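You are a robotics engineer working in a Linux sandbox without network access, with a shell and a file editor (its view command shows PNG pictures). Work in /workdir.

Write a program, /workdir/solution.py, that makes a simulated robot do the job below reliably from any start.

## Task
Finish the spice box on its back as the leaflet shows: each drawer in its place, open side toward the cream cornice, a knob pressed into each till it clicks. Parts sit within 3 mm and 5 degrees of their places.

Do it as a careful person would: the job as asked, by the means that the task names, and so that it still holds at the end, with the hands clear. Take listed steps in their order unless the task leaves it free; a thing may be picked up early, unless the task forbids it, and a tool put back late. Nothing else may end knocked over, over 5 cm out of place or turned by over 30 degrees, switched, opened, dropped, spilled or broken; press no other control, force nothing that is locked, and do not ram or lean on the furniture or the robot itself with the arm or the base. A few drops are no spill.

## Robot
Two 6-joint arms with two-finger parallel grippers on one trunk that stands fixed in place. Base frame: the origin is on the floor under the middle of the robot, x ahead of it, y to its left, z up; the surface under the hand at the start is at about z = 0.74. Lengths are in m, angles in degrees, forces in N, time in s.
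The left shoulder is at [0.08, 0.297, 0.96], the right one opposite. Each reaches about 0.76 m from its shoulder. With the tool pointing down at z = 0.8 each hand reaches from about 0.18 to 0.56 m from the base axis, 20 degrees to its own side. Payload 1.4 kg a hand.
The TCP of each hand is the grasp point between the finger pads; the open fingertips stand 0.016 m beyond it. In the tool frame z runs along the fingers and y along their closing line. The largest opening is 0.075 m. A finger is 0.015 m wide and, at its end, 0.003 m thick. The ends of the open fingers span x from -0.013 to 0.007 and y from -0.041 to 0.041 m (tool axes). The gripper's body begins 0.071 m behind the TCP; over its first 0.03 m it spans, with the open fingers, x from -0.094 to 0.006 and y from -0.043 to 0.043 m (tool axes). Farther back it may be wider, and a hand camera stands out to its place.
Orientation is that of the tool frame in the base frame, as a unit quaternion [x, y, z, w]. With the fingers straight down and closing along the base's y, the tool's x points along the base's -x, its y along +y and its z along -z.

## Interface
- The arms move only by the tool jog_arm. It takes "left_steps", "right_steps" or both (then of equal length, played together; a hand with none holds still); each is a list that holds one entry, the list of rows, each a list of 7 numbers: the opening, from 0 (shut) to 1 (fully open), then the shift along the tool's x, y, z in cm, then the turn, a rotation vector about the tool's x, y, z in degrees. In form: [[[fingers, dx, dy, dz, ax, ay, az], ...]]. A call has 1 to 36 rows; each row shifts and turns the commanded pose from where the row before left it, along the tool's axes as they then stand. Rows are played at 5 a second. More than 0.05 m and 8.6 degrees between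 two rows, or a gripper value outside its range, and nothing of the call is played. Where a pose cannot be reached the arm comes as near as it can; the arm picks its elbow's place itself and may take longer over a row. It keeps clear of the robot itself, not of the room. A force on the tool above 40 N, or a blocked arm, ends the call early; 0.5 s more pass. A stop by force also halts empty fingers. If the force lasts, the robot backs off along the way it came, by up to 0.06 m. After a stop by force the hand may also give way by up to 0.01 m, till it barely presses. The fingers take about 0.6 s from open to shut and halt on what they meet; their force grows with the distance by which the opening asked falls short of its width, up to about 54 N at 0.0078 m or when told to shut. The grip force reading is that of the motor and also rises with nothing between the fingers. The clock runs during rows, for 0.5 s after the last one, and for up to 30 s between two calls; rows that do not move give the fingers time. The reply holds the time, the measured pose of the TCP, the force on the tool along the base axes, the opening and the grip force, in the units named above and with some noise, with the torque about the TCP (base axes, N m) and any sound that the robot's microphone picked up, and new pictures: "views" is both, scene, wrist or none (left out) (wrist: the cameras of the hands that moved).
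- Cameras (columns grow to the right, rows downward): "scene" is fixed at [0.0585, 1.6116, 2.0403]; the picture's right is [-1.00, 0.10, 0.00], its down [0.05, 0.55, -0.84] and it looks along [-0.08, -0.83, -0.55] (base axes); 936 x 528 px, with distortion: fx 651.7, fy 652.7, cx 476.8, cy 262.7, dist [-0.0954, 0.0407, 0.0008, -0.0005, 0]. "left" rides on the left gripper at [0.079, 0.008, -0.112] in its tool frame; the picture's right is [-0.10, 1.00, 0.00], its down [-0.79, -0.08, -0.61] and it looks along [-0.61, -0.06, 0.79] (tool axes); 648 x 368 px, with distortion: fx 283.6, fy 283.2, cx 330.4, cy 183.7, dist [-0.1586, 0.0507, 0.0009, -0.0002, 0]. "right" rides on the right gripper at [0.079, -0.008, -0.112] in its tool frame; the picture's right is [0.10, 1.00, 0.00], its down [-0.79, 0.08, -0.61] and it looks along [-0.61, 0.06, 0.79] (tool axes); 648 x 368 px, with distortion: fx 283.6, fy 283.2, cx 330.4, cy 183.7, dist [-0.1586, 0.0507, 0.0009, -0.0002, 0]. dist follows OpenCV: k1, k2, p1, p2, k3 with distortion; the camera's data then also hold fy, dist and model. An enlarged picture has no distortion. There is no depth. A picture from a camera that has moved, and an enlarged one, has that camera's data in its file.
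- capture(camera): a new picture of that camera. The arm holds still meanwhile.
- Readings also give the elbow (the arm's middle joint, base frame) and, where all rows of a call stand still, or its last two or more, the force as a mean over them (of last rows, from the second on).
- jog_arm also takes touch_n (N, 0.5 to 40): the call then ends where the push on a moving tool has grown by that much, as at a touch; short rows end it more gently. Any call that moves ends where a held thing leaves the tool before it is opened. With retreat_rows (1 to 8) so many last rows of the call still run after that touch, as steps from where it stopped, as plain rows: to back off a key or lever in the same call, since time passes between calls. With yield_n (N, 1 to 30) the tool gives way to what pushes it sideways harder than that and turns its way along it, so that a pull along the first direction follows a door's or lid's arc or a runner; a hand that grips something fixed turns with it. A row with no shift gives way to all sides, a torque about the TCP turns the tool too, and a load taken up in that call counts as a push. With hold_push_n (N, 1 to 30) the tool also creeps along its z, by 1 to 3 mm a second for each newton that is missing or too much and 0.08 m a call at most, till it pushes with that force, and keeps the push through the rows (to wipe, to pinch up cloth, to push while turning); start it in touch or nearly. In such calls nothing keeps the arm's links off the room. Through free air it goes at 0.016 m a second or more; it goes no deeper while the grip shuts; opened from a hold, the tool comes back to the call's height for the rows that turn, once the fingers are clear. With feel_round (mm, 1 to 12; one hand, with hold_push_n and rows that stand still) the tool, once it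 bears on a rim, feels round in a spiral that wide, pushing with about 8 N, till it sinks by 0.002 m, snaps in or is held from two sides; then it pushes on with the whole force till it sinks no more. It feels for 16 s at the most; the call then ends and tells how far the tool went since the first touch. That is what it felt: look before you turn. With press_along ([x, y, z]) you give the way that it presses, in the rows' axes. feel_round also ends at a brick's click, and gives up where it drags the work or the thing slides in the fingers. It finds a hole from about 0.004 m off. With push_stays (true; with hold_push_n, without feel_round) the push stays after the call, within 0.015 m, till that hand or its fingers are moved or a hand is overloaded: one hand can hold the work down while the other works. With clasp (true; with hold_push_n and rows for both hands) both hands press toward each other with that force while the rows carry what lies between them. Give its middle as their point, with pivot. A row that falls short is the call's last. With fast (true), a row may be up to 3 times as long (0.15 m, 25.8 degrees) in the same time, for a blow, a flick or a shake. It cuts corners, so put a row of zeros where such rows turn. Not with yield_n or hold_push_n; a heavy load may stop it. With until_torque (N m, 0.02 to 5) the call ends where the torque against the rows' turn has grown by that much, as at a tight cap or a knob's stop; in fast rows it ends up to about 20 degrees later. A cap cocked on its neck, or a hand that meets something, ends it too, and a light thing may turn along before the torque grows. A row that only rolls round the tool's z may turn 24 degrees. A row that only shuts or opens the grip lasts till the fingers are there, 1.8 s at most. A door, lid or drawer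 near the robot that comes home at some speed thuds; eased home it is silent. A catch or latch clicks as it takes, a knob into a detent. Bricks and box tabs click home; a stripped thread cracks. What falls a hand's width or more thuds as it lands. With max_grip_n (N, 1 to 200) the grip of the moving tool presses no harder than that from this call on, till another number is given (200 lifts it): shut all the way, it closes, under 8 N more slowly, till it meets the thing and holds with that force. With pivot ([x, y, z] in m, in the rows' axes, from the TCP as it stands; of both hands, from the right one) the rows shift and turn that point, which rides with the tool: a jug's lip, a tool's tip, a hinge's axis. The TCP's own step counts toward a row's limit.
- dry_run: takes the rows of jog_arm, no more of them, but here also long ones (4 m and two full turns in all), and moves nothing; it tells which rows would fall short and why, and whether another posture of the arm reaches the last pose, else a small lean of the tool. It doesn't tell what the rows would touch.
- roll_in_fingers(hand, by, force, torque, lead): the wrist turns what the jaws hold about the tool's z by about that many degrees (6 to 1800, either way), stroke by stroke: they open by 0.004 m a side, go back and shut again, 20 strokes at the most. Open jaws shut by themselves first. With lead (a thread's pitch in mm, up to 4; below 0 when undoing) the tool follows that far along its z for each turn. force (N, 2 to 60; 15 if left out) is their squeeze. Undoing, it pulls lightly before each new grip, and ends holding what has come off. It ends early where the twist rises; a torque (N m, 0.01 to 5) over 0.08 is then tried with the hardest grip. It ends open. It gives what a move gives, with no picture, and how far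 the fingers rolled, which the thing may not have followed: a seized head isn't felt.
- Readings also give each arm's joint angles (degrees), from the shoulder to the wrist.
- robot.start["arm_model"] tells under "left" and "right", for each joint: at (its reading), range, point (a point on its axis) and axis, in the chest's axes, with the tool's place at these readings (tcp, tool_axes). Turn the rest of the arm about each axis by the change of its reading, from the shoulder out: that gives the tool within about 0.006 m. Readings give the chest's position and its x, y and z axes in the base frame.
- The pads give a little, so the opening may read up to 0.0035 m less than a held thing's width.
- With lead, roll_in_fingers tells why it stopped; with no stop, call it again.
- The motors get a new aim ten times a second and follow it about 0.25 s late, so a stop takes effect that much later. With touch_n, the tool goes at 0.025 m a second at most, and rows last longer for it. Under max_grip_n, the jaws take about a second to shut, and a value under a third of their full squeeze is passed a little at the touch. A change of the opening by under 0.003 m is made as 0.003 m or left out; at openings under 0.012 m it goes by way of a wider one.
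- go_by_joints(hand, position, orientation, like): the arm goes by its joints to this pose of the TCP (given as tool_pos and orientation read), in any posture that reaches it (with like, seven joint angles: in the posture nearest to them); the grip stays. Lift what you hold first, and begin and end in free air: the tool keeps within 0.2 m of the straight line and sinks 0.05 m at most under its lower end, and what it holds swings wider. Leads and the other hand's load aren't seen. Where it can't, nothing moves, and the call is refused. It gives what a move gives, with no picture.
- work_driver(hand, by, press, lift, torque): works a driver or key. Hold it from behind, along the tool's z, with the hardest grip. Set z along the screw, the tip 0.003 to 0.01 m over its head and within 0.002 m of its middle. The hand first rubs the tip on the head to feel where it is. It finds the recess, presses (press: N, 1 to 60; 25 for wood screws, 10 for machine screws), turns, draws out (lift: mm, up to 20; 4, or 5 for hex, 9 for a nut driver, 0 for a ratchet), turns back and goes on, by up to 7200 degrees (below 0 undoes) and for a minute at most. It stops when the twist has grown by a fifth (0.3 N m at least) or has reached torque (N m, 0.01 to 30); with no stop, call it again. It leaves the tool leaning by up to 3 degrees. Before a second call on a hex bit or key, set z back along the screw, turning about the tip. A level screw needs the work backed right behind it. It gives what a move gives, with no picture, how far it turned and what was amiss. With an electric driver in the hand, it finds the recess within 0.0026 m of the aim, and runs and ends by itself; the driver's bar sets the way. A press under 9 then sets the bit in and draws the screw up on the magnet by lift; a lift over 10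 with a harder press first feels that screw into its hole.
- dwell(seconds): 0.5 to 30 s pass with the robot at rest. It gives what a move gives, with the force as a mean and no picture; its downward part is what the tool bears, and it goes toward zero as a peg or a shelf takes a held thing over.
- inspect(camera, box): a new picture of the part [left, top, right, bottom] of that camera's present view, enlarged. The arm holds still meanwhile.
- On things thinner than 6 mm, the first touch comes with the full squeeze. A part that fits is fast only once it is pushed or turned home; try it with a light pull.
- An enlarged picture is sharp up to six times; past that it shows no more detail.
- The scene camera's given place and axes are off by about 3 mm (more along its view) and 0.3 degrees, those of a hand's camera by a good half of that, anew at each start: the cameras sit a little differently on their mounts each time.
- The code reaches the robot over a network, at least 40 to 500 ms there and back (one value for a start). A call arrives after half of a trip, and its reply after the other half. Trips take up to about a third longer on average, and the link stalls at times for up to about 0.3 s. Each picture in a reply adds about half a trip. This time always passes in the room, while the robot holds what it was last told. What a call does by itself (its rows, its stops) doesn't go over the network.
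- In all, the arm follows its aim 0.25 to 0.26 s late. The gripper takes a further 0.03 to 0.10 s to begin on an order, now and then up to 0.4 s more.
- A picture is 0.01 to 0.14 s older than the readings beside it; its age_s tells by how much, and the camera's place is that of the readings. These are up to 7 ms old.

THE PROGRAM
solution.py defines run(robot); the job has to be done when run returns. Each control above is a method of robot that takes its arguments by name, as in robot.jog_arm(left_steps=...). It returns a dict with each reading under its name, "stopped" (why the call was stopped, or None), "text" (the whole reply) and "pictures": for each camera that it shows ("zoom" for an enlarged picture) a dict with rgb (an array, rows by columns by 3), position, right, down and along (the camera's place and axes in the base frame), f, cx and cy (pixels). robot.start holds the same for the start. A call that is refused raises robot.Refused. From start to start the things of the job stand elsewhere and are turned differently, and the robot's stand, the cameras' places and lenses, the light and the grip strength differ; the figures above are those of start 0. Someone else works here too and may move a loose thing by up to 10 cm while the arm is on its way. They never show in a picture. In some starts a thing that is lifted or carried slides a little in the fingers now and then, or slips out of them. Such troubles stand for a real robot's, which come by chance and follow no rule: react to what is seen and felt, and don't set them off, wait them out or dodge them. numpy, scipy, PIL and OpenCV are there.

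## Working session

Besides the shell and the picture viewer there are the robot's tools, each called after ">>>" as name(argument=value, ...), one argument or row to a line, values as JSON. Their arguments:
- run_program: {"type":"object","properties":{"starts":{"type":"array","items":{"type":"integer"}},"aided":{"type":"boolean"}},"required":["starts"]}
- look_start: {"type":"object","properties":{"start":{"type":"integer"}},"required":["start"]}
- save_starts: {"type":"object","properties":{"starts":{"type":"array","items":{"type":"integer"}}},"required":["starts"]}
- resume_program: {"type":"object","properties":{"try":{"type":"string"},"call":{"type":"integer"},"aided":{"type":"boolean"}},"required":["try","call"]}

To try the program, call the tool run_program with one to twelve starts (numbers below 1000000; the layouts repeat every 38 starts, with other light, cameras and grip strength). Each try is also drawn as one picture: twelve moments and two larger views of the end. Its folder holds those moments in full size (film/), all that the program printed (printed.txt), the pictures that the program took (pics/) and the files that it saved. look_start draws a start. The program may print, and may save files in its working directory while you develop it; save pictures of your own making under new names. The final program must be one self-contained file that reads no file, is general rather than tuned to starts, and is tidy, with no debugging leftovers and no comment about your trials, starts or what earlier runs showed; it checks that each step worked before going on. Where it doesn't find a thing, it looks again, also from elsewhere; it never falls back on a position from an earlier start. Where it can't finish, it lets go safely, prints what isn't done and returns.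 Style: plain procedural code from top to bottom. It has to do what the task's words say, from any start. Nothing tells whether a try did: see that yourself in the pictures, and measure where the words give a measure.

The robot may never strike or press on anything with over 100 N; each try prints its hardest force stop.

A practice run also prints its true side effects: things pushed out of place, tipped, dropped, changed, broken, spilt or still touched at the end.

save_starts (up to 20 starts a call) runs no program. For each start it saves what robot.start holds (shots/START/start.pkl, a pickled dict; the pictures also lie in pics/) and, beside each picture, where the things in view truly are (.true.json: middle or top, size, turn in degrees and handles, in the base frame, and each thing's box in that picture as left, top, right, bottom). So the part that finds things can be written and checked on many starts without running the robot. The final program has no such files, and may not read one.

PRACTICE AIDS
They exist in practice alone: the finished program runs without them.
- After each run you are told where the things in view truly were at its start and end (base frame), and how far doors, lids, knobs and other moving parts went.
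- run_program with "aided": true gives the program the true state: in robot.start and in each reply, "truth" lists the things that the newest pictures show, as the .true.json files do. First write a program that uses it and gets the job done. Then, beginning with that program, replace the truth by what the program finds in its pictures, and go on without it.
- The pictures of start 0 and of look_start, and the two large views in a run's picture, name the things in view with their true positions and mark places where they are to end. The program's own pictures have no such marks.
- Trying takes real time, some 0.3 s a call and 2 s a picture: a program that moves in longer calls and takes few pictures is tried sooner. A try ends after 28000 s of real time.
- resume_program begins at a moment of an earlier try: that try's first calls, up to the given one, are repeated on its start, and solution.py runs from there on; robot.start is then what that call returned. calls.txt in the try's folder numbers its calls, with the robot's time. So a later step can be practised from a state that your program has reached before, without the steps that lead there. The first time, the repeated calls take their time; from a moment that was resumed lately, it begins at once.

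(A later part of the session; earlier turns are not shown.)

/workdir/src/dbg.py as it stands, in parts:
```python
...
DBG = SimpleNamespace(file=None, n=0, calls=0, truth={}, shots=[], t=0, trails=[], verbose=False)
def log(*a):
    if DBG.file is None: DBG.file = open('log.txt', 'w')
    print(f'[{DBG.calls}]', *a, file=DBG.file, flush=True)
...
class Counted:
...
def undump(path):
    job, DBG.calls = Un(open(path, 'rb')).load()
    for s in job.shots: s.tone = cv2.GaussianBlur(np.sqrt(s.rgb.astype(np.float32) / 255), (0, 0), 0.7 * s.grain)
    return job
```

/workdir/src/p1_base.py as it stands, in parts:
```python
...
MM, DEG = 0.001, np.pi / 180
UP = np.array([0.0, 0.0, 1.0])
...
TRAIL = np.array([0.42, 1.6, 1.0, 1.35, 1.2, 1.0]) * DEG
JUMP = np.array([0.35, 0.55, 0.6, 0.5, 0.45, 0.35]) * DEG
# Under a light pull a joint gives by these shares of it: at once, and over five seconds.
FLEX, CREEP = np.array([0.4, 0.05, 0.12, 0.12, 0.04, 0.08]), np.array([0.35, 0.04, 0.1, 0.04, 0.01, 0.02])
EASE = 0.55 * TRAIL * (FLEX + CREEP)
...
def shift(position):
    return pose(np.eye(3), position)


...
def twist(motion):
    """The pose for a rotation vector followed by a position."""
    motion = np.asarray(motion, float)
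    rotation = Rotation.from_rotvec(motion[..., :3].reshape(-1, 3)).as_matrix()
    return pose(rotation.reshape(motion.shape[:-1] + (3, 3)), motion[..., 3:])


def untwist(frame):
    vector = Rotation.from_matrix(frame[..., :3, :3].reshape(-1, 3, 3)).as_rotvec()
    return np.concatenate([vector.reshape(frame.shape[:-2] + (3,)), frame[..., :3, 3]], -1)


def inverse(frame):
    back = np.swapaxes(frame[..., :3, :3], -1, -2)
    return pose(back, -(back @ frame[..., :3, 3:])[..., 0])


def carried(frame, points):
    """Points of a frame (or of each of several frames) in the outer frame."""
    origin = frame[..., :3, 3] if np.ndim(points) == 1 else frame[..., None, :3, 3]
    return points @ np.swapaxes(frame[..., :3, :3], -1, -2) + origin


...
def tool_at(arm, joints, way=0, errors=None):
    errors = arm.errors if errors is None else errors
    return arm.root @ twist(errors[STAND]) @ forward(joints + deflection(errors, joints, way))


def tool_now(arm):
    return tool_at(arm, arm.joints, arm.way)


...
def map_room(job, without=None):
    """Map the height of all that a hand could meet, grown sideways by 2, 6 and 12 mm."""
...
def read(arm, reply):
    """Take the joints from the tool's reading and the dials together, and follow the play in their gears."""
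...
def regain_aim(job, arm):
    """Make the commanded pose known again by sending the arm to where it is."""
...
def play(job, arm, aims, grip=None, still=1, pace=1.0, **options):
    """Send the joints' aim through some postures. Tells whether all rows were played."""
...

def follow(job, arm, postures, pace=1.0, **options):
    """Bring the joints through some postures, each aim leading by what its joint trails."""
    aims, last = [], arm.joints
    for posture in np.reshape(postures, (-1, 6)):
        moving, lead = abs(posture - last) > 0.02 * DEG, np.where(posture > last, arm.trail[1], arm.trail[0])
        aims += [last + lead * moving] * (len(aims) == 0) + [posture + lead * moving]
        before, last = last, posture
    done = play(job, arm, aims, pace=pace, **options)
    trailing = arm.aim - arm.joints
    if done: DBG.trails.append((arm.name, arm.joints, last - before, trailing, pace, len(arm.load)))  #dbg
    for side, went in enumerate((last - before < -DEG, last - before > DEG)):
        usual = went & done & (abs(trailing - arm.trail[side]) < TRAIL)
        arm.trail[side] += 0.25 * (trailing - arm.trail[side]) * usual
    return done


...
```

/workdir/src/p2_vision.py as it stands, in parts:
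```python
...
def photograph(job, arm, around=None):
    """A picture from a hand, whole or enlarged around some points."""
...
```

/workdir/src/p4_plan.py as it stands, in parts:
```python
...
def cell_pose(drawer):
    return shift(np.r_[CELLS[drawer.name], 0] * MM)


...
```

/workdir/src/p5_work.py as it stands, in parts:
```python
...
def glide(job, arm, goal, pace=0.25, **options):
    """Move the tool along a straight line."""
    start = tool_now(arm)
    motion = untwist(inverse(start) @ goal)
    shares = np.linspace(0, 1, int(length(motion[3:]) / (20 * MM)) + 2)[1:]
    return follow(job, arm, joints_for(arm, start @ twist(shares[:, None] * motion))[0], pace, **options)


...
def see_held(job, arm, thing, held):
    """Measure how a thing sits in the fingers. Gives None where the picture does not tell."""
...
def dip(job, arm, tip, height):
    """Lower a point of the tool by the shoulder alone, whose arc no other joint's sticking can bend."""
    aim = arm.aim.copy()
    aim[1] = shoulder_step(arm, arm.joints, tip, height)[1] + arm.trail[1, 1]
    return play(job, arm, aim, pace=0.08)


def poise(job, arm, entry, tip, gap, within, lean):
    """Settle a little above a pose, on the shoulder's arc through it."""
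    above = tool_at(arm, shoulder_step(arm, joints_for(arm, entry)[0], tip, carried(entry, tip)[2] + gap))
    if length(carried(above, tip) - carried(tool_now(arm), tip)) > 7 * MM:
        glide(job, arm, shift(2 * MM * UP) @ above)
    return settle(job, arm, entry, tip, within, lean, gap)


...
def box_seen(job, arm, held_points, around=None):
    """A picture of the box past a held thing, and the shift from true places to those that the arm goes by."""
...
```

```bash
cd /workdir && ls . src dev runs; cat b.sh; cat src/build.py build.py 2>/dev/null; cat dev/show.py dev/v1.py; cat src/t_feel.py src/t_step.py
```

```text
.:
b.sh
build.py
dev
grid.py
mont.py
pics
runs
shots
solution.py
src
start0
v

dev:
__pycache__
ba0.pkl
ba0.py
ba1.pkl
ba1.py
ba2.pkl
ba2.py
ba3.py
dimk.py
dimk2.py
dims.py
err0.pkl
err0.py
err1.py
err2.py
err3.py
fing0.py
g0.py
grip0.py
kin.py
kin0.py
plan.py
rnd.py
show.py
steps.py
steps2.py
t0.py
t1.py
t2.py
t3.py
t4.py
t5.py
tplan.py
v1.py
v2.py
v3.py
vis0.py

runs:
003_start1
004_start1
005_start1
005_start19
005_start8
006_start2
007_start2
008_start0
008_start13
008_start5
009_start1
010_start1
011_start1
012_start1
013_start1
014_start1
015_start1
016_start1
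017_start1
018_start1
019_start1

src:
dbg.py
p1_base.py
p2_vision.py
p3_things.py
p4_plan.py
p5_work.py
t_feel.py
t_ilc.py
t_meas.py
t_run.py
t_step.py
t_survey.py
cd /workdir; python3 build.py p2_vision p3_things p4_plan p5_work ${1:-t_run}
import sys,re
parts=sys.argv[1:]; final='final' in parts
src=''.join(open(f'/workdir/src/{p}.py').read() for p in ['p1_base']+([] if final else ['dbg'])+[p for p in parts if p!='final'])
if final: src=''.join(l for l in src.splitlines(True) if not l.rstrip().endswith('#dbg'))
open('/workdir/solution.py','w').write(src); compile(src,'solution.py','exec'); print(len(src.splitlines()),'lines')
import sys; sys.path.insert(0,'/workdir')
from solution import *
def tile(ims,cols,path='/workdir/v/a.png',scale=1):
    ims=[cv2.resize(i,None,fx=scale,fy=scale,interpolation=cv2.INTER_AREA) if scale!=1 else i for i in ims]
    h=max(i.shape[0] for i in ims); w=max(i.shape[1] for i in ims); G=np.zeros((-(-len(ims)//cols)*h,cols*w,3),np.uint8)
    for k,i in enumerate(ims): G[k//cols*h:k//cols*h+i.shape[0],k%cols*w:k%cols*w+i.shape[1]]=i
    cv2.imwrite(path,G[...,::-1])
def load_shot(run,n):
    d=pickle.load(open(f'{run}/s/{n:04d}.pkl','rb')); s=SimpleNamespace(**d); s.rgb=cv2.imdecode(s.rgb,-1); s.free=cv2.imdecode(s.free,-1)
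    s.tone=cv2.GaussianBlur(np.sqrt(s.rgb.astype(np.float32)/255),(0,0),0.7*s.grain); s.id=n; return s
def label(im,t):
    im=im.copy(); cv2.putText(im,str(t),(4,14),0,0.5,(255,255,0),1); return im
def dots(im,uv,c=(0,255,255)):
    for u in uv: cv2.circle(im,tuple(np.round(u).astype(int).tolist()),1,c,-1)
    return im
import glob,json
def truth(start):
    th={}
    for f in glob.glob(f'/workdir/shots/{start%38}/pics/*.true.json'):
        for t in json.load(open(f))['things']: th[(t['name'],tuple(t['centre']))]=t
    b=np.array([t for t in th.values() if t['name']=='spice box'][0]['centre'])-[0.013,0,-0.034]
    return [dict(t,centre=np.array(t['centre'])-b) for t in th.values()],b
def fresh(job):
    job.drawers=[SimpleNamespace(name=n,shape=NARROW if x>0 else WIDE,pose=None,done=False) for n,(x,y) in CELLS.items()]
    job.knobs=[SimpleNamespace(name='knob',shape=KNOB,pose=None,done=False) for _ in range(7)]
    job.leaflet=shift((0.16,0,TABLE))
    for a in job.arms: a.board_tint=board_tint([s for s in job.shots if s.arm is a])
def compare(job,st):
    th,b=truth(st)
    for d in job.drawers:
        t=[t for t in th if d.name in t['name']][0]
        if d.pose is None: print(d.name,'LOST'); continue
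        e=(middle(d)-t['centre'])/MM; dy=(np.arctan2(d.pose[1,0],d.pose[0,0])/DEG-t['yaw']-90+180)%360-180
        print(f" {d.name}:{length(e):.1f} {dy:.0f}",d.votes,'' if side_known(d) else '?',f"t{t['tilt']}" if t['tilt'] else '',end='')
    print()
    for k in job.knobs:
        if k.pose is None: print(' LOST',end=''); continue
        c=carried(k.pose,np.array([0,0,-.009])); t=min([t for t in th if 'knob' in t['name']],key=lambda t:length(t['centre']-c))
        print((c-t['centre'])/MM,f"{(np.arctan2(k.pose[1,2],k.pose[0,2])/DEG-t['yaw'])%360:.0f} {np.arccos(k.pose[2,2])/DEG:.0f};",end='')
    print()
from show import *
run=sys.argv[1]; ids=[int(a) for a in sys.argv[2:]]
tile([label(load_shot(run,n).rgb,n) for n in ids],2 if len(ids)<7 else 3)


def run(robot):
    robot = Counted(robot)
    job = undump('/workdir/runs/009_start1/ready.pkl')
    DBG.calls = 78; DBG.verbose = True
    job.robot = robot
    arm = job.arms[1]
    read(arm, robot.start)
    regain_aim(job, arm)
    arm.grip = 0
    drawer = job.drawers[0]; drawer.pose = None; map_room(job)
    mouth = shift(70 * MM * UP) @ cell_pose(drawer)
    held = inverse(tool_now(arm)) @ shift(np.array([24.3, 84.7, 84.8]) * MM)
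    for off in ((0, 0), (1, 0), (-1, 0), (0, 1), (0, -1), (2, 0), (-2, 0), (0, 2), (0, -2), (0, 0)):
        drift = box_seen(job, arm, carried(held, drawer.shape.solids[0]))
        held = see_held(job, arm, drawer, held)
        foot = carried(held, -70 * MM * UP)
        poise(job, arm, shift(np.r_[off, 0] * MM) @ drift @ mouth @ inverse(held), foot, 6 * MM, 0.5 * MM, 1.0 * DEG)
        def where(tag): 
            f = inverse(drift @ mouth) @ tool_now(arm) @ held
            log(tag, untwist(f)[:3] / DEG, carried(f, -70 * MM * UP) / MM + (0, 0, 70), arm.force, DBG.t)
        where(f'poised {off}')
        dip(job, arm, foot, -11 * MM)
        where('dipped')
        glide(job, arm, shift(14 * MM * UP) @ drift @ mouth @ inverse(held))


def run(robot):
    robot = Counted(robot)
    job = undump('/workdir/runs/009_start1/ready.pkl')
    DBG.calls = 78
    job.robot = robot
    arm = job.arms[1]
    read(arm, robot.start)
    regain_aim(job, arm)
    arm.grip = 0
    for base in (arm.joints.copy(), np.array([38, 36, 64, 62, 18, -40]) * DEG):
      follow(job, arm, base, still=2)
      base = arm.joints.copy()
      for d in ((0, -0.5, 1, -0.5, 0, 0), (0, 0, 1, 0, 0, 0), (0, 1, 0, 0, 0, 0), (0, 0, 0, 1, 0, 0)):
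        log(d)
        for s in (0, 0, 0.25, 0.5, 0, -0.25, -0.5, 0):
            play(job, arm, base + np.array(d) * s * DEG, still=10)
            mf = [l for l in arm.text.split('\n') if l.startswith(('right_mean', 'right_mom', 'right_joint a'))]
            log('  ', s, (arm.joints - base) / DEG, (arm.aim - base) / DEG, mf)
```

View /workdir/start0/pics/000_scene.png

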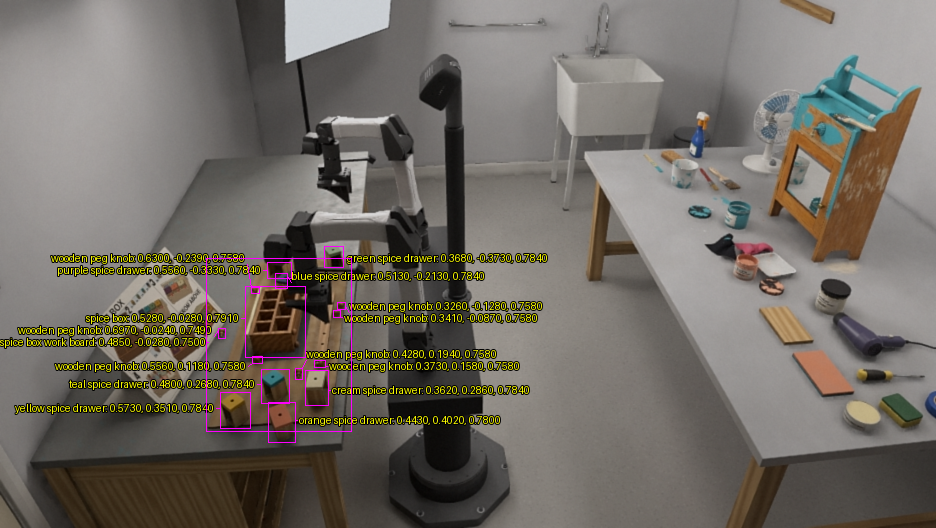

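```bash
cd /workdir && ls runs/018_start1 runs/018_start1/s runs/017_start1/s runs/013_start1/s | head -120; cat runs/018_start1/log.txt | head -60
```

```text
runs/013_start1/s:
0073.pkl
0075.pkl
0077.pkl
0079.pkl
0081.pkl
0083.pkl
0085.pkl
0087.pkl
0089.pkl
0091.pkl
0093.pkl
0095.pkl
0097.pkl
0099.pkl
0101.pkl
0103.pkl
0105.pkl
0107.pkl
0109.pkl
0111.pkl
0113.pkl
0115.pkl
0117.pkl
0119.pkl

runs/017_start1/s:
0080.pkl
0081.pkl
0093.pkl
0094.pkl
0100.pkl
0101.pkl
0110.pkl
0111.pkl
0124.pkl
0125.pkl
0140.pkl
0141.pkl
0155.pkl
0156.pkl
0171.pkl
0172.pkl
0181.pkl
0182.pkl
0194.pkl
0195.pkl

runs/018_start1:
calls.txt
film
film.png
log.txt
printed.txt
solution.py
[80] [38.8, 56.5, 0.0, 36.5, 74.2, 69.0, -49.0] [0.442, 0.0436, 0.9109] [0.692, -0.69, -0.171, -0.124] [0.2469, -0.15, 1.1061] [ 38.77  56.73  36.16  74.48  21.04 -49.04] [-2.2, -1.7, -0.9]
[81] [38.8, 56.5, 0.0, 36.5, 74.2, 69.0, -49.0] [0.4421, 0.0436, 0.9109] [0.692, -0.69, -0.171, -0.124] [0.2469, -0.15, 1.1061] [ 38.77  56.77  36.07  74.52  21.04 -49.04] [-2.4, -1.1, -0.6]
[82] [38.8, 56.5, 0.0, 36.5, 74.2, 69.0, -49.0] [0.4421, 0.0437, 0.9109] [0.692, -0.69, -0.171, -0.124] [0.2469, -0.1489, 1.1059] [ 38.78  56.81  36.01  74.54  21.04 -49.03] [-2.4, -1.0, -1.5]
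[83] [38.8, 56.6, 0.0, 36.5, 74.2, 69.0, -49.0] [0.4421, 0.0437, 0.9109] [0.692, -0.69, -0.171, -0.124] [0.2469, -0.1489, 1.1059] [ 38.78  56.81  36.01  74.54  21.04 -49.03] [-2.2, -1.2, -1.1]
[84] [38.8, 56.6, 0.0, 36.5, 74.2, 69.0, -49.0] [0.4421, 0.0437, 0.9109] [0.692, -0.69, -0.171, -0.124] [0.2468, -0.1489, 1.1049] [ 38.78  56.81  36.01  74.54  21.04 -49.03] [-2.6, -1.1, -1.3]
[85] [38.8, 56.6, 0.0, 36.5, 74.2, 69.0, -49.0] [0.4421, 0.0437, 0.911] [0.692, -0.69, -0.171, -0.124] [0.2468, -0.1489, 1.1049] [ 38.78  56.82  35.96  74.58  21.04 -49.03] [-1.9, -2.3, -0.8]
[86] [38.8, 56.6, 0.0, 36.4, 74.2, 69.0, -49.0] [0.4421, 0.0437, 0.911] [0.692, -0.69, -0.17, -0.125] [0.2468, -0.1489, 1.1049] [ 38.81  56.5   36.56  74.16  20.92 -48.99] [-1.8, -1.7, -1.3]
[87] [38.8, 56.6, 0.0, 36.4, 74.2, 69.0, -49.0] [0.4421, 0.0437, 0.911] [0.692, -0.69, -0.17, -0.125] [0.2468, -0.1489, 1.1049] [ 38.81  56.5   36.56  74.16  20.92 -48.99] [-1.5, -1.3, -0.6]
[87] zero rows
[88] [38.8, 56.6, 0.0, 36.4, 74.3, 69.0, -49.0] [0.4422, 0.0438, 0.911] [0.692, -0.69, -0.17, -0.125] [0.2468, -0.1489, 1.1049] [ 38.81  56.58  36.41  74.22  20.92 -48.98] [-2.4, -0.1, -1.4]
[89] [38.8, 56.6, 0.0, 36.4, 74.3, 69.0, -49.0] [0.4422, 0.0439, 0.911] [0.692, -0.69, -0.17, -0.125] [0.2468, -0.1489, 1.1049] [ 38.82  56.61  36.35  74.25  20.92 -48.98] [-1.2, -0.7, -0.9]
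[90] [38.8, 56.6, 0.0, 36.3, 74.3, 69.0, -49.0] [0.4423, 0.0439, 0.9112] [0.692, -0.69, -0.17, -0.125] [0.2468, -0.1489, 1.1049] [ 38.81  56.68  36.18  74.36  20.92 -48.98] [-1.2, -0.9, -1.4]
[91] [38.8, 56.6, 0.0, 36.3, 74.3, 69.0, -49.0] [0.4423, 0.0439, 0.9112] [0.692, -0.69, -0.17, -0.125] [0.2468, -0.1489, 1.1049] [ 38.81  56.68  36.18  74.36  20.92 -48.98] [-0.7, -1.3, -0.5]
[92] [38.8, 56.6, 0.0, 36.3, 74.3, 69.0, -49.0] [0.4423, 0.044, 0.9112] [0.692, -0.69, -0.17, -0.125] [0.2468, -0.1489, 1.1049] [ 38.82  56.71  36.12  74.38  20.92 -48.97] [-0.7, -0.6, -0.5]
[93] [38.8, 56.7, 0.0, 36.3, 74.3, 69.0, -49.0] [0.4424, 0.044, 0.9111] [0.692, -0.69, -0.17, -0.125] [0.2468, -0.1489, 1.1049] [ 38.81  56.75  36.07  74.39  20.92 -48.98] [-0.8, -1.1, 0.2]
[94] [38.8, 56.7, 0.0, 36.2, 74.3, 69.0, -49.0] [0.4424, 0.044, 0.9111] [0.692, -0.69, -0.17, -0.125] [0.2468, -0.1489, 1.1049] [ 38.81  56.75  36.07  74.39  20.92 -48.98] [-0.2, -0.6, 0.0]
[95] [38.8, 56.7, 0.0, 36.2, 74.3, 69.0, -49.0] [0.4424, 0.044, 0.9111] [0.692, -0.69, -0.17, -0.125] [0.248, -0.1489, 1.1048] [ 38.81  56.75  36.07  74.39  20.92 -48.98] [-0.9, -0.8, -0.8]
[95] aim = joints
[97] [38.8, 56.9, 0.0, 35.7, 74.5, 69.0, -49.0] [0.4427, 0.0441, 0.9114] [0.692, -0.69, -0.171, -0.126] [0.2481, -0.149, 1.104] [ 38.76  56.71  36.11  74.31  21.06 -49.  ] [-3.5, -2.8, -0.8]
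[99] [38.8, 56.9, 0.0, 35.6, 74.6, 69.0, -49.0] [0.4429, 0.0443, 0.9116] [0.692, -0.69, -0.17, -0.126] [0.2481, -0.149, 1.104] [ 38.8   56.85  35.78  74.47  20.93 -48.97] [-2.6, -2.0, -1.3]
[101] [38.8, 56.9, 0.0, 35.6, 74.5, 69.0, -49.0] [0.443, 0.0444, 0.9118] [0.692, -0.69, -0.17, -0.126] [0.2481, -0.149, 1.104] [ 38.8   56.95  35.54  74.61  20.93 -48.97] [-2.8, -2.2, -0.7]
[103] [38.8, 56.9, 0.0, 35.7, 74.5, 69.0, -49.0] [0.443, 0.0445, 0.9118] [0.692, -0.69, -0.17, -0.126] [0.2481, -0.149, 1.104] [ 38.81  56.99  35.47  74.64  20.93 -48.96] [-1.8, -0.8, -0.7]
[105] [38.8, 56.9, 0.0, 35.6, 74.5, 69.0, -49.0] [0.4433, 0.0447, 0.9117] [0.692, -0.69, -0.17, -0.127] [0.2481, -0.149, 1.104] [ 38.81  56.9   35.68  74.4   20.94 -48.94] [-1.9, -0.7, -1.2]
[107] [38.8, 57.0, 0.0, 35.3, 74.6, 69.0, -49.0] [0.4435, 0.0449, 0.9119] [0.692, -0.69, -0.171, -0.127] [0.2481, -0.149, 1.104] [ 38.77  57.12  35.23  74.66  21.06 -48.97] [-1.7, -1.4, -0.8]
[109] [38.8, 57.1, 0.0, 35.3, 74.6, 69.0, -49.0] [0.4436, 0.045, 0.9121] [0.692, -0.69, -0.171, -0.127] [0.2481, -0.149, 1.104] [ 38.77  57.22  34.99  74.8   21.06 -48.97] [-2.1, -0.6, -0.7]
[111] [38.8, 57.2, 0.0, 35.0, 74.7, 69.0, -49.0] [0.4436, 0.0452, 0.9125] [0.692, -0.69, -0.17, -0.128] [0.248, -0.1491, 1.1032] [ 38.82  57.01  35.3   74.55  20.94 -48.9 ] [-2.5, -2.3, -2.0]ls: cannot access 'runs/018_start1/s': No such file or directory
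```

```bash
cd /workdir/dev && python3 v1.py ../runs/017_start1 80 81 93 94 && ls ../runs/009_start1 && cat ../runs/009_start1/log.txt | tail -30
```

```text
blue.pkl
calls.txt
drawers.pkl
film
film.png
log.txt
pics
printed.txt
ready.pkl
s
solution.py
[68]    spot [-176.  -26.  -66.] 0.140 0.68 429 [-174.56  -24.85  -65.12] [0.46 0.86 0.23]
[68]    spot [ -52. -202.  -66.] 0.138 0.72 491 [ -52.26 -207.    -64.8 ] [-0.05 -0.97  0.25]
[68]    spot [-152. -222.  -66.] 0.130 0.69 465 [-148.4  -224.2   -63.82] [0.8  0.55 0.25]
[68]    spot [  12. -368.  -66.] 0.130 0.51 267 [  15.08 -372.16  -70.14] [ 0.48 -0.87 -0.07]
[68]    spot [168. 104. -75.] 0.114 0.41 165 [170.66 103.59 -75.08] [-0.81  0.12  0.57]
[68] DUMP ready
[68] MOVE blue right cost 1.41 to blue [ 116.41 -206.08   -6.21] [27.5 82.5 25. ] tilt 23.0 23.0 True
[70]   see blue zoom 1.8 hits 76 share 0.64 [ 0.28 -0.67  0.07 -0.8   0.71 -0.4 ] [ 117.28 -205.46   -6.61]
[72]   settle 1 [-0.55  0.22 -0.22] [-0.98  0.25 -0.29]
[75]   settle 2 [-0.36  0.48 -0.17] [-0.38 -0.37 -0.67]
[76]   take True 45.1 [-0.53 -0.49 -0.1  -0.68 -0.25 -0.41]
[79]   anchor right blur 5 hits 156 share 0.74 [-0.05  0.11 -0.05  0.44  1.19  0.12]
[80]   see blue zoom 1.7 hits 54 share 0.59 [-0.57  0.93  0.8  -0.14  0.04  0.57] [24.31 84.68 84.76]
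[95]   settle 14 [0.36 0.1  0.07] [ 0.39 -0.05  0.81]
[96]   entered 5.308247188624188 [-0.98  0.46 -5.31] [-1.3 -0.6  0.5]
[98]   anchor right blur 5 hits 166 share 0.79 [ 0.02  0.07 -0.08  0.34  0.93  0.68]
[99]   see blue zoom 1.7 hits 61 share 0.66 [-0.5  -0.59 -0.54 -0.13 -2.9   1.86] [27.4  82.52 84.23]
[114]   settle 14 [ 0.63 -0.1  -0.74] [1.57 0.79 2.88]
[115]   entered 0.49475935696997875 [-1.16 -0.   -0.5 ] [-1.1 -0.4  4.4]
[117]   anchor right blur 5 hits 175 share 0.83 [-0.09  0.07 -0.02  0.32  0.54 -0.23]
[118]   see blue zoom 1.7 hits 44 share 0.46 [-1.4   3.68  8.43 -0.18 -6.05  3.02] [25.23 77.35 79.03]
[133]   settle 14 [ 0.57  0.05 -0.45] [ 1.01 -0.32 -2.4 ]
[134]   entered -3.439549788395793 [-0.35  1.31  3.44] [-6.2 -5.6  4.6]
[136]   anchor right blur 5 hits 133 share 0.80 [ 0.    0.04 -0.05  0.15  0.45  0.63]
[137]   see blue zoom 1.6 hits 43 share 0.45 [-0.12  0.11 -0.74  0.53 -0.64  0.44] [27.22 83.52 81.02]
[139]   settle 1 [0.06 0.18 0.12] [-0.43 -0.27 -0.68]
[140]   entered -2.9208463055248464 [0.71 1.   2.92] [-5.6 -4.7  6.1]
[141] DUMP blue
[141] RESULT blue False
[142] DUMP drawers
```

View /workdir/v/a.png

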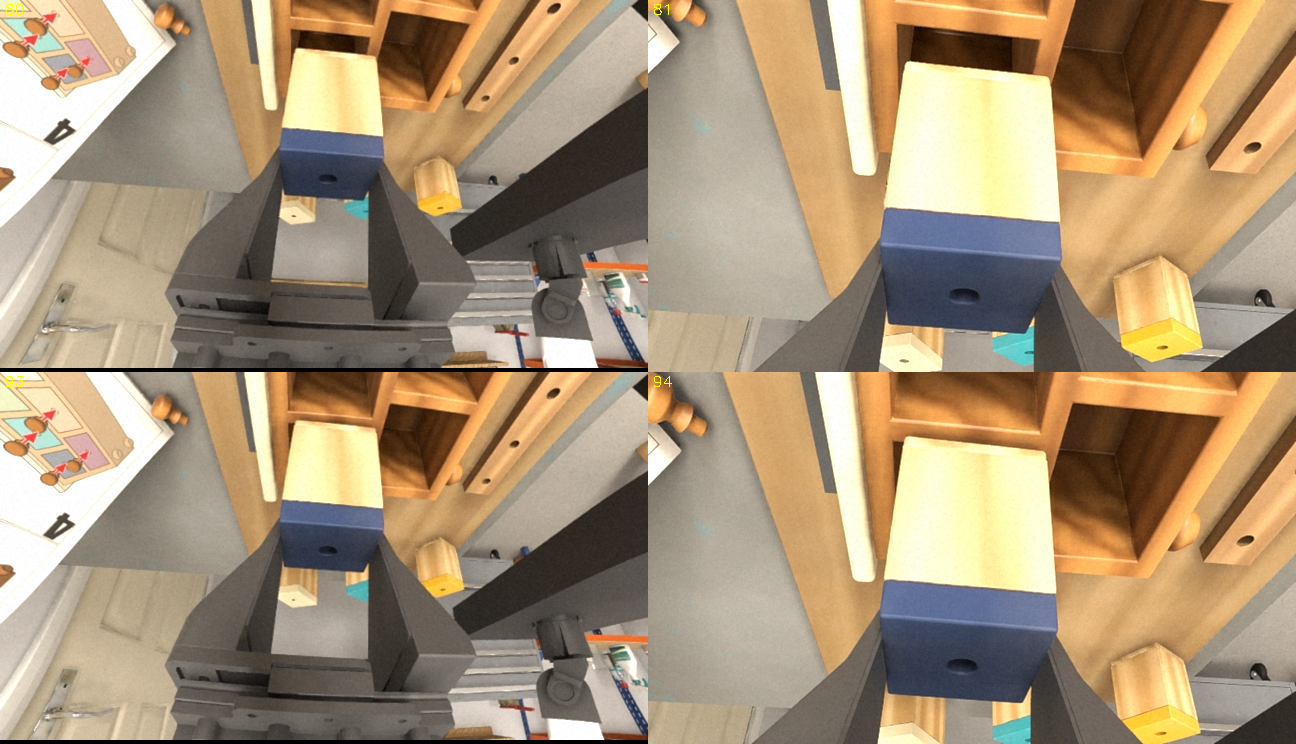

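```bash
cd /workdir/src && python3 - <<'EOF'
import re
s=open('p1_base.py').read()
s=s.replace('''JUMP = np.array([0.35, 0.55, 0.6, 0.5, 0.45, 0.35]) * DEG
''','''JUMP = np.array([0.35, 0.55, 0.6, 0.5, 0.45, 0.35]) * DEG
STIFFNESS = np.array([80.0, 80, 80, 10, 10, 10])
''')
s=s.replace('''def follow(job, arm, postures, pace=1.0, **options):
    """Bring the joints through some postures, each aim leading by what its joint trails."""
''','''def bearing(arm, tip, force):
    """How far the joints' aims must lead for a point of the tool to push with a force."""
    points = carried(tool_at(arm, arm.joints + np.vstack([np.zeros(6), np.eye(6) * 1e-5])), tip)
    return (points[1:] - points[0]) @ force / 1e-5 / STIFFNESS


def follow(job, arm, postures, pace=1.0, push=None, **options):
    """Bring the joints through some postures, each aim leading by what its joint trails and by a push."""
''')
s=s.replace('''    done = play(job, arm, aims, pace=pace, **options)
''','''    if push is not None:
        return play(job, arm, aims + push, pace=pace, **options)
    done = play(job, arm, aims, pace=pace, **options)
''')
open('p1_base.py','w').write(s)
EOF
cat > t_tilt.py <<'EOF'


def run(robot):
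    robot = Counted(robot)
    job = undump('/workdir/runs/009_start1/ready.pkl')
    DBG.calls = 78
    job.robot = robot
    arm = job.arms[1]
    read(arm, robot.start)
    regain_aim(job, arm)
    arm.grip = 0
    drawer = job.drawers[0]; drawer.pose = None; map_room(job)
    mouth = shift(70 * MM * UP) @ cell_pose(drawer)
    held = inverse(tool_now(arm)) @ shift(np.array([24.3, 84.7, 84.8]) * MM)
    for off, corner in (((0, 0), (-1, -1)), ((2, 0), (-1, -1)), ((-2, 0), (-1, -1)), ((0, 2), (-1, -1)), ((0, -2), (-1, -1)), ((0, 0), (1, -1)), ((0, 0), (-1, 1)), ((2, 2), (-1, -1))):
        drift = box_seen(job, arm, carried(held, drawer.shape.solids[0]))
        held = see_held(job, arm, drawer, held)
        way = np.r_[corner, 0.0]
        toe = drawer.shape.block[1] * way - 70 * MM * UP
        tip = carried(held, toe)
        def at(aside, height, tilt):
            return shift(np.r_[off, 0] * MM + aside * MM * way + height * MM * UP) @ drift @ mouth @ shift(toe) @ twist(np.r_[np.cross(UP, way) * tilt * DEG, 0, 0, 0]) @ shift(-toe) @ inverse(held)
        def where(tag): 
            f = inverse(drift @ mouth) @ tool_now(arm) @ held
            log(tag, untwist(f)[:3] / DEG, (carried(f, toe) - toe) / MM, arm.force, DBG.t)
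        glide(job, arm, at(-3, 8, 6))
        where(f'glided {off} {corner}')
        poise(job, arm, at(-3, 0, 6), tip, 5 * MM, 1.2 * MM, 1.0 * DEG)
        where('poised')
        dip(job, arm, tip, -7 * MM)
        where('dipped')
        push = bearing(arm, tip, 2.0 * way - 1.0 * UP)
        play(job, arm, arm.aim + push, pace=0.1, still=2)
        where('pushed')
        glide(job, arm, at(0.5, -8, 0), 0.1, push=push)
        where('righted')
        glide(job, arm, at(0.5, -18, 0), 0.1, push=push)
        where('in')
        photograph(job, arm)
        glide(job, arm, at(0, -45, 0), 0.15, push=0 * push)
        where('deep')
        glide(job, arm, shift(14 * MM * UP) @ drift @ mouth @ inverse(held), push=0 * push)
EOF
cd /workdir && bash b.sh t_tilt
```

```text
1655 lines
```

>>> resume_program(
  try="009_start1",
  call=78,
)

```text
start 1: the program ran to its end; ended at 490 s after 115 calls; force stops 0; side effects: spice blue is still touched; picture: runs/020_start1/film.png
truly, at the start (base frame, m): blue spice drawer middle [0.531, -0.234, 0.784], turned 167.0 degrees; teal spice drawer middle [0.362, 0.311, 0.784], turned 46.0 degrees; green spice drawer middle [0.314, -0.371, 0.784], turned 21.0 degrees; yellow spice drawer middle [0.259, 0.282, 0.784], turned -35.0 degrees; purple spice drawer middle [0.489, -0.326, 0.784], turned -114.0 degrees; orange spice drawer middle [0.453, 0.161, 0.784], turned 91.0 degrees; cream spice drawer middle [0.469, 0.349, 0.784], turned -62.0 degrees; wooden peg knob middle [0.349, 0.138, 0.758], turned 32.0 degrees; wooden peg knob middle [0.363, -0.226, 0.758], turned 53.0 degrees; wooden peg knob middle [0.222, -0.117, 0.758], turned 152.0 degrees; wooden peg knob middle [0.58, 0.081, 0.749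], turned -117.0 degrees; wooden peg knob middle [0.237, -0.061, 0.758], turned -151.0 degrees; wooden peg knob middle [0.26, -0.257, 0.758], turned -178.0 degrees; wooden peg knob middle [0.426, -0.393, 0.758], turned 82.0 degrees; spice box middle [0.428, -0.028, 0.791], turned -90.0 degrees; spice box work board middle [0.385, -0.028, 0.75], turned -90.0 degrees
truly, at the end (base frame, m): blue spice drawer middle [0.441, 0.053, 0.863], turned -90.0 degrees; teal spice drawer middle [0.362, 0.311, 0.784], turned 46.0 degrees; green spice drawer middle [0.314, -0.371, 0.784], turned 21.0 degrees; yellow spice drawer middle [0.259, 0.282, 0.784], turned -35.0 degrees; purple spice drawer middle [0.489, -0.326, 0.784], turned -114.0 degrees; cream spice drawer middle [0.469, 0.349, 0.784], turned -62.0 degrees; wooden peg knob middle [0.363, -0.227, 0.758], turned 53.0 degrees; wooden peg knob middle [0.222, -0.117, 0.758], turned 152.0 degrees; wooden peg knob middle [0.58, 0.081, 0.749], turned -117.0 degrees; wooden peg knob middle [0.237, -0.061, 0.758], turned -151.0 degrees; wooden peg knob middle [0.26, -0.257, 0.758], turned -178.0 degrees; wooden peg knob middle [0.425, -0.393, 0.758], turned 82.0 degrees; spice box middle [0.427, -0.029, 0.791], turned -90.0 degrees; spice box work board middle [0.385, -0.028, 0.75], turned -90.0 degrees; spice box leaflet middle [0.75, -0.058, 0.873], turned -70.0 degrees
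```

```bash
cd /workdir && cat runs/020_start1/log.txt
```

```text
[80]   anchor right blur 5 hits 153 share 0.73 [-0.04  0.14 -0.17 -0.05  0.54  0.49]
[81]   see blue zoom 1.7 hits 66 share 0.73 [-0.44  0.42  0.25 -0.01 -0.66  0.86] [24.29 83.96 85.34]
[82] glided (0, 0) (-1, -1) [ 5.22 -4.81  0.13] [-2.19  3.37  0.15] [4.9 4.  0.1] 199.6
[93]   settle 10 [ 0.45 -0.18  0.02  0.29 -0.02  2.73]
[93] poised [ 5.72 -6.03 -0.  ] [3.16 3.42 2.28] [-0.2  0.9 -0.4] 240.9
[94] dipped [ 5.2  -5.37 -0.04] [ 1.91  2.28 -4.71] [-3.9 -3.1  0.9] 243.7
[95] pushed [ 4.67 -4.69 -0.03] [-1.58 -0.58 -5.93] [1.2 1.  1.9] 246.9
[96] righted [-0.14  0.02  0.01] [-2.94 -1.75 -7.7 ] [-4.5 -4.  -1.4] 250.3
[97] in [-0.37  0.57  0.02] [ -2.99  -1.42 -19.56] [0.2 0.7 2.5] 252.7
[99] deep [-0.06 -0.34 -0.1 ] [  0.39  -0.57 -43.33] [ 0.4 -0.6  2.2] 257.9
[101]   anchor right blur 5 hits 160 share 0.76 [-0.05  0.02 -0.13  0.91  0.46  0.3 ]
[102]   see blue zoom 1.7 hits 72 share 0.80 [-0.4  -0.02  0.08 -0.28 -0.34  0.44] [25.22 82.15 77.21]
[103] glided (2, 0) (-1, -1) [ 5.65 -5.49  0.18] [1.9  3.94 2.93] [5.5 4.9 0. ] 264.4
[106]   settle 3 [ 0.44 -0.58  0.09  0.61  0.66  1.5 ]
[106] poised [ 5.8  -5.75 -0.09] [5.08 2.95 3.51] [-0.3  0.2 -1.1] 277.1
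[107] dipped [ 5.23 -5.08 -0.08] [ 3.93  1.74 -3.97] [-5.3 -3.5 -1.1] 280.1
[108] pushed [ 5.07 -5.02 -0.11] [ 3.44  0.91 -4.48] [-0.7  1.   3.7] 283.3
[109] righted [-0.79  0.92 -0.25] [ -3.51  -2.4  -10.15] [-4.4 -2.1 -2. ] 287.1
[110] in [-0.41  0.78  0.25] [ -3.18  -1.87 -19.43] [5.8 6.4 0.7] 289.8
[112] deep [-0.31  0.47 -0.18] [ -0.86  -0.83 -43.37] [-1.4 -0.3  2. ] 293.4
[114]   anchor right blur 5 hits 158 share 0.75 [-0.06  0.   -0.09  0.37  0.32  0.25]
[115]   see blue zoom 1.7 hits 70 share 0.78 [ 0.05 -0.07  0.16 -0.03  0.13 -0.52] [27.35 83.22 73.96]
[116] glided (-2, 0) (-1, -1) [ 5.9  -5.55  0.07] [-1.62  3.92  4.97] [4.6 4.  1.5] 300.1
[117]   settle 1 [ 0.21 -0.48 -0.04 -0.31  0.17  0.16]
[117] poised [ 6.14 -5.96  0.04] [2.26 3.66 4.84] [ 1.2  1.  -0.3] 301.2
[118] dipped [ 5.72 -5.6   0.08] [ 3.23  3.71 -4.82] [-1.  -0.4  0.9] 303.8
[119] pushed [ 5.49 -5.5   0.12] [ 2.8   2.59 -5.68] [-1.  -0.3  4.7] 307.0
[120] righted [-0.44  0.03  0.15] [-4.04 -2.86 -8.42] [-3.5 -2.7 -0.7] 310.8
[121] in [-0.3   0.11  0.11] [ -3.52  -1.93 -21.1 ] [3.9 1.9 2.3] 312.9
[123] deep [ 0.11 -0.06  0.08] [ -2.05   0.24 -42.85] [0.1 0.5 2.2] 316.8
[125]   anchor right blur 4 hits 152 share 0.72 [-0.09  0.06 -0.03 -0.31  0.28 -0.07]
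[126]   see blue zoom 1.7 hits 72 share 0.80 [ 0.05  0.11 -0.02 -0.23 -0.43 -0.18] [27.76 83.59 84.13]
[127] glided (0, 2) (-1, -1) [ 5.71 -5.45  0.16] [1.07 5.81 4.44] [5.7 4.2 0.6] 323.4
[131]   settle 4 [ 0.52 -0.57 -0.29  0.83 -0.74  0.38]
[131] poised [ 5.84 -5.84  0.3 ] [3.07 6.53 4.63] [1.  1.7 0. ] 337.2
[132] dipped [ 5.11 -4.94  0.28] [ 0.91  4.67 -4.81] [-0.8 -0.3  2.5] 340.2
[133] pushed [ 4.83 -4.78  0.25] [ 0.21  3.26 -5.4 ] [-1.2  0.4  5.1] 343.4
[134] righted [-0.84  0.44 -0.45] [-3.86 -2.34 -9.87] [-4.2 -2.2 -1. ] 346.8
[135] in [-0.81  0.44  0.28] [ -3.35  -2.4  -18.47] [1.4 2.2 2.6] 349.0
[137] deep [-0.39  0.38 -0.04] [ -1.98   0.12 -47.1 ] [ 1.5 -0.6  1.6] 352.6
[139]   anchor right blur 4 hits 160 share 0.74 [-0.03  0.06 -0.13 -0.24  0.27  0.12]
[140]   see blue zoom 1.7 hits 72 share 0.80 [-0.   -0.02  0.07  0.28  0.3   0.03] [26.08 84.2  78.72]
[141] glided (0, -2) (-1, -1) [ 5.89 -5.49  0.07] [0.13 2.52 5.94] [6.4 4.9 0.8] 359.4
[142]   settle 1 [ 0.32 -0.5   0.02 -0.83 -0.13 -0.73]
[142] poised [ 6.09 -6.03 -0.01] [4.95 2.11 5.74] [-1.5 -0.4 -0.6] 360.6
[143] dipped [ 5.89 -5.87  0.1 ] [ 7.07  2.84 -4.  ] [-1.8 -1.3  0.9] 363.3
[144] pushed [ 5.62 -5.77  0.14] [ 6.62  1.71 -5.55] [0.3 3.  6. ] 366.5
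[145] righted [-0.26  0.12 -0.22] [-3.22 -3.15 -6.03] [-3.7 -2.7  1.1] 370.3
[146] in [-0.22  0.31  0.41] [ -2.96  -2.76 -20.01] [2.  2.9 2.8] 372.9
[148] deep [ 0.01 -0.07 -0.02] [ -0.34  -1.2  -43.11] [-0.2  0.7  2.5] 376.8
[150]   anchor right blur 4 hits 156 share 0.72 [-0.02 -0.03 -0.09 -0.25 -0.06 -0.12]
[151]   see blue zoom 1.7 hits 70 share 0.78 [-0.03  0.09 -0.   -0.67 -0.06  0.1 ] [26.23 82.59 78.9 ]
[152] glided (0, 0) (1, -1) [6.09 5.86 0.34] [-2.95  4.37  9.66] [-8.1 -4.3 -1.5] 383.5
[159]   settle 7 [ 0.01  0.08 -0.28 -0.34 -0.85  1.35]
[159] poised [6.2  5.61 0.32] [-1.95  4.4   3.65] [3.4 2.9 0.8] 401.0
[160] dipped [5.97 5.97 0.28] [-3.17  3.59  1.28] [-1.6 -0.7  0.7] 403.4
[161] pushed [ 5.06  6.43 -0.15] [-2.67 -0.99 -5.86] [-1.6 -0.3  1.8] 405.8
[162] righted [-0.4  -0.08 -0.11] [  2.28  -3.76 -10.24] [4.4 6.5 0.9] 410.4
[163] in [-0.41 -0.21 -0.1 ] [  1.9   -3.57 -14.34] [4.2 4.7 0.8] 412.6
[165] deep [-0.13  0.21  0.03] [ -1.92   0.47 -45.28] [ 0.3 -0.4  1.3] 416.2
[167]   anchor right blur 4 hits 159 share 0.75 [-0.    0.09 -0.16 -0.02 -0.03  0.04]
[168]   see blue zoom 1.7 hits 70 share 0.78 [ 0.11 -0.14  0.03  0.14  0.03  0.16] [25.41 81.25 71.68]
[169] glided (0, 0) (-1, 1) [-6.84 -5.35 -0.22] [ 0.57 -5.92  0.2 ] [ 3.3  2.5 -0.2] 422.7
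[172]   settle 3 [ 0.41 -0.28  0.18 -0.82 -0.84  0.39]
[172] poised [-6.08 -6.09 -0.17] [ 4.61 -1.34  4.62] [-2.2 -3.  -2.1] 430.9
[173] dipped [-6.91 -5.25 -0.12] [ 1.36 -4.74 -3.98] [-0.5 -0.5  1.5] 433.9
[174] pushed [-6.41 -4.29  0.47] [-3.66  0.15 -9.46] [ 1.7 -2.7  1.8] 436.3
[175] righted [-0.15  0.36  0.63] [-5.99  2.77 -8.34] [7.7 3.  0.7] 440.9
[176] in [-0.03  0.24  0.52] [ -5.52   3.02 -13.98] [6.8 1.8 1.5] 443.1
[178] deep [-0.39  0.04  0.21] [ -1.74   0.31 -44.59] [-1.4  0.8  1.9] 446.7
[180]   anchor right blur 4 hits 158 share 0.74 [ 0.03  0.05 -0.11  0.15  0.1  -0.03]
[181]   see blue zoom 1.7 hits 71 share 0.79 [-0.03 -0.02 -0.1   0.63  0.05 -0.12] [25.17 83.06 75.4 ]
[182] glided (2, 2) (-1, -1) [ 5.86 -5.64  0.31] [1.73 6.48 6.5 ] [5.9 5.1 1.2] 453.4
[186]   settle 4 [ 0.23 -0.29 -0.08 -0.67 -0.28 -0.1 ]
[186] poised [ 6.14 -6.18  0.09] [6.65 6.16 5.1 ] [1.9 1.8 1.1] 472.1
[187] dipped [ 5.48 -5.42  0.05] [ 4.8   4.3  -2.99] [-1.3  1.1  1.9] 474.7
[188] pushed [ 5.07 -4.98  0.02] [ 2.94  2.52 -5.19] [-0.3 -0.4  4.8] 477.9
[189] righted [-0.68  0.69 -0.09] [-3.55 -2.86 -9.64] [-5.1 -3.4 -1.1] 481.3
[190] in [-0.65  0.83  0.2 ] [ -3.1   -2.33 -20.  ] [0.9 2.  2.6] 483.5
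[192] deep [-0.5   0.58 -0.11] [ -1.56  -0.53 -44.47] [0.9 0.  2.6] 487.1
```

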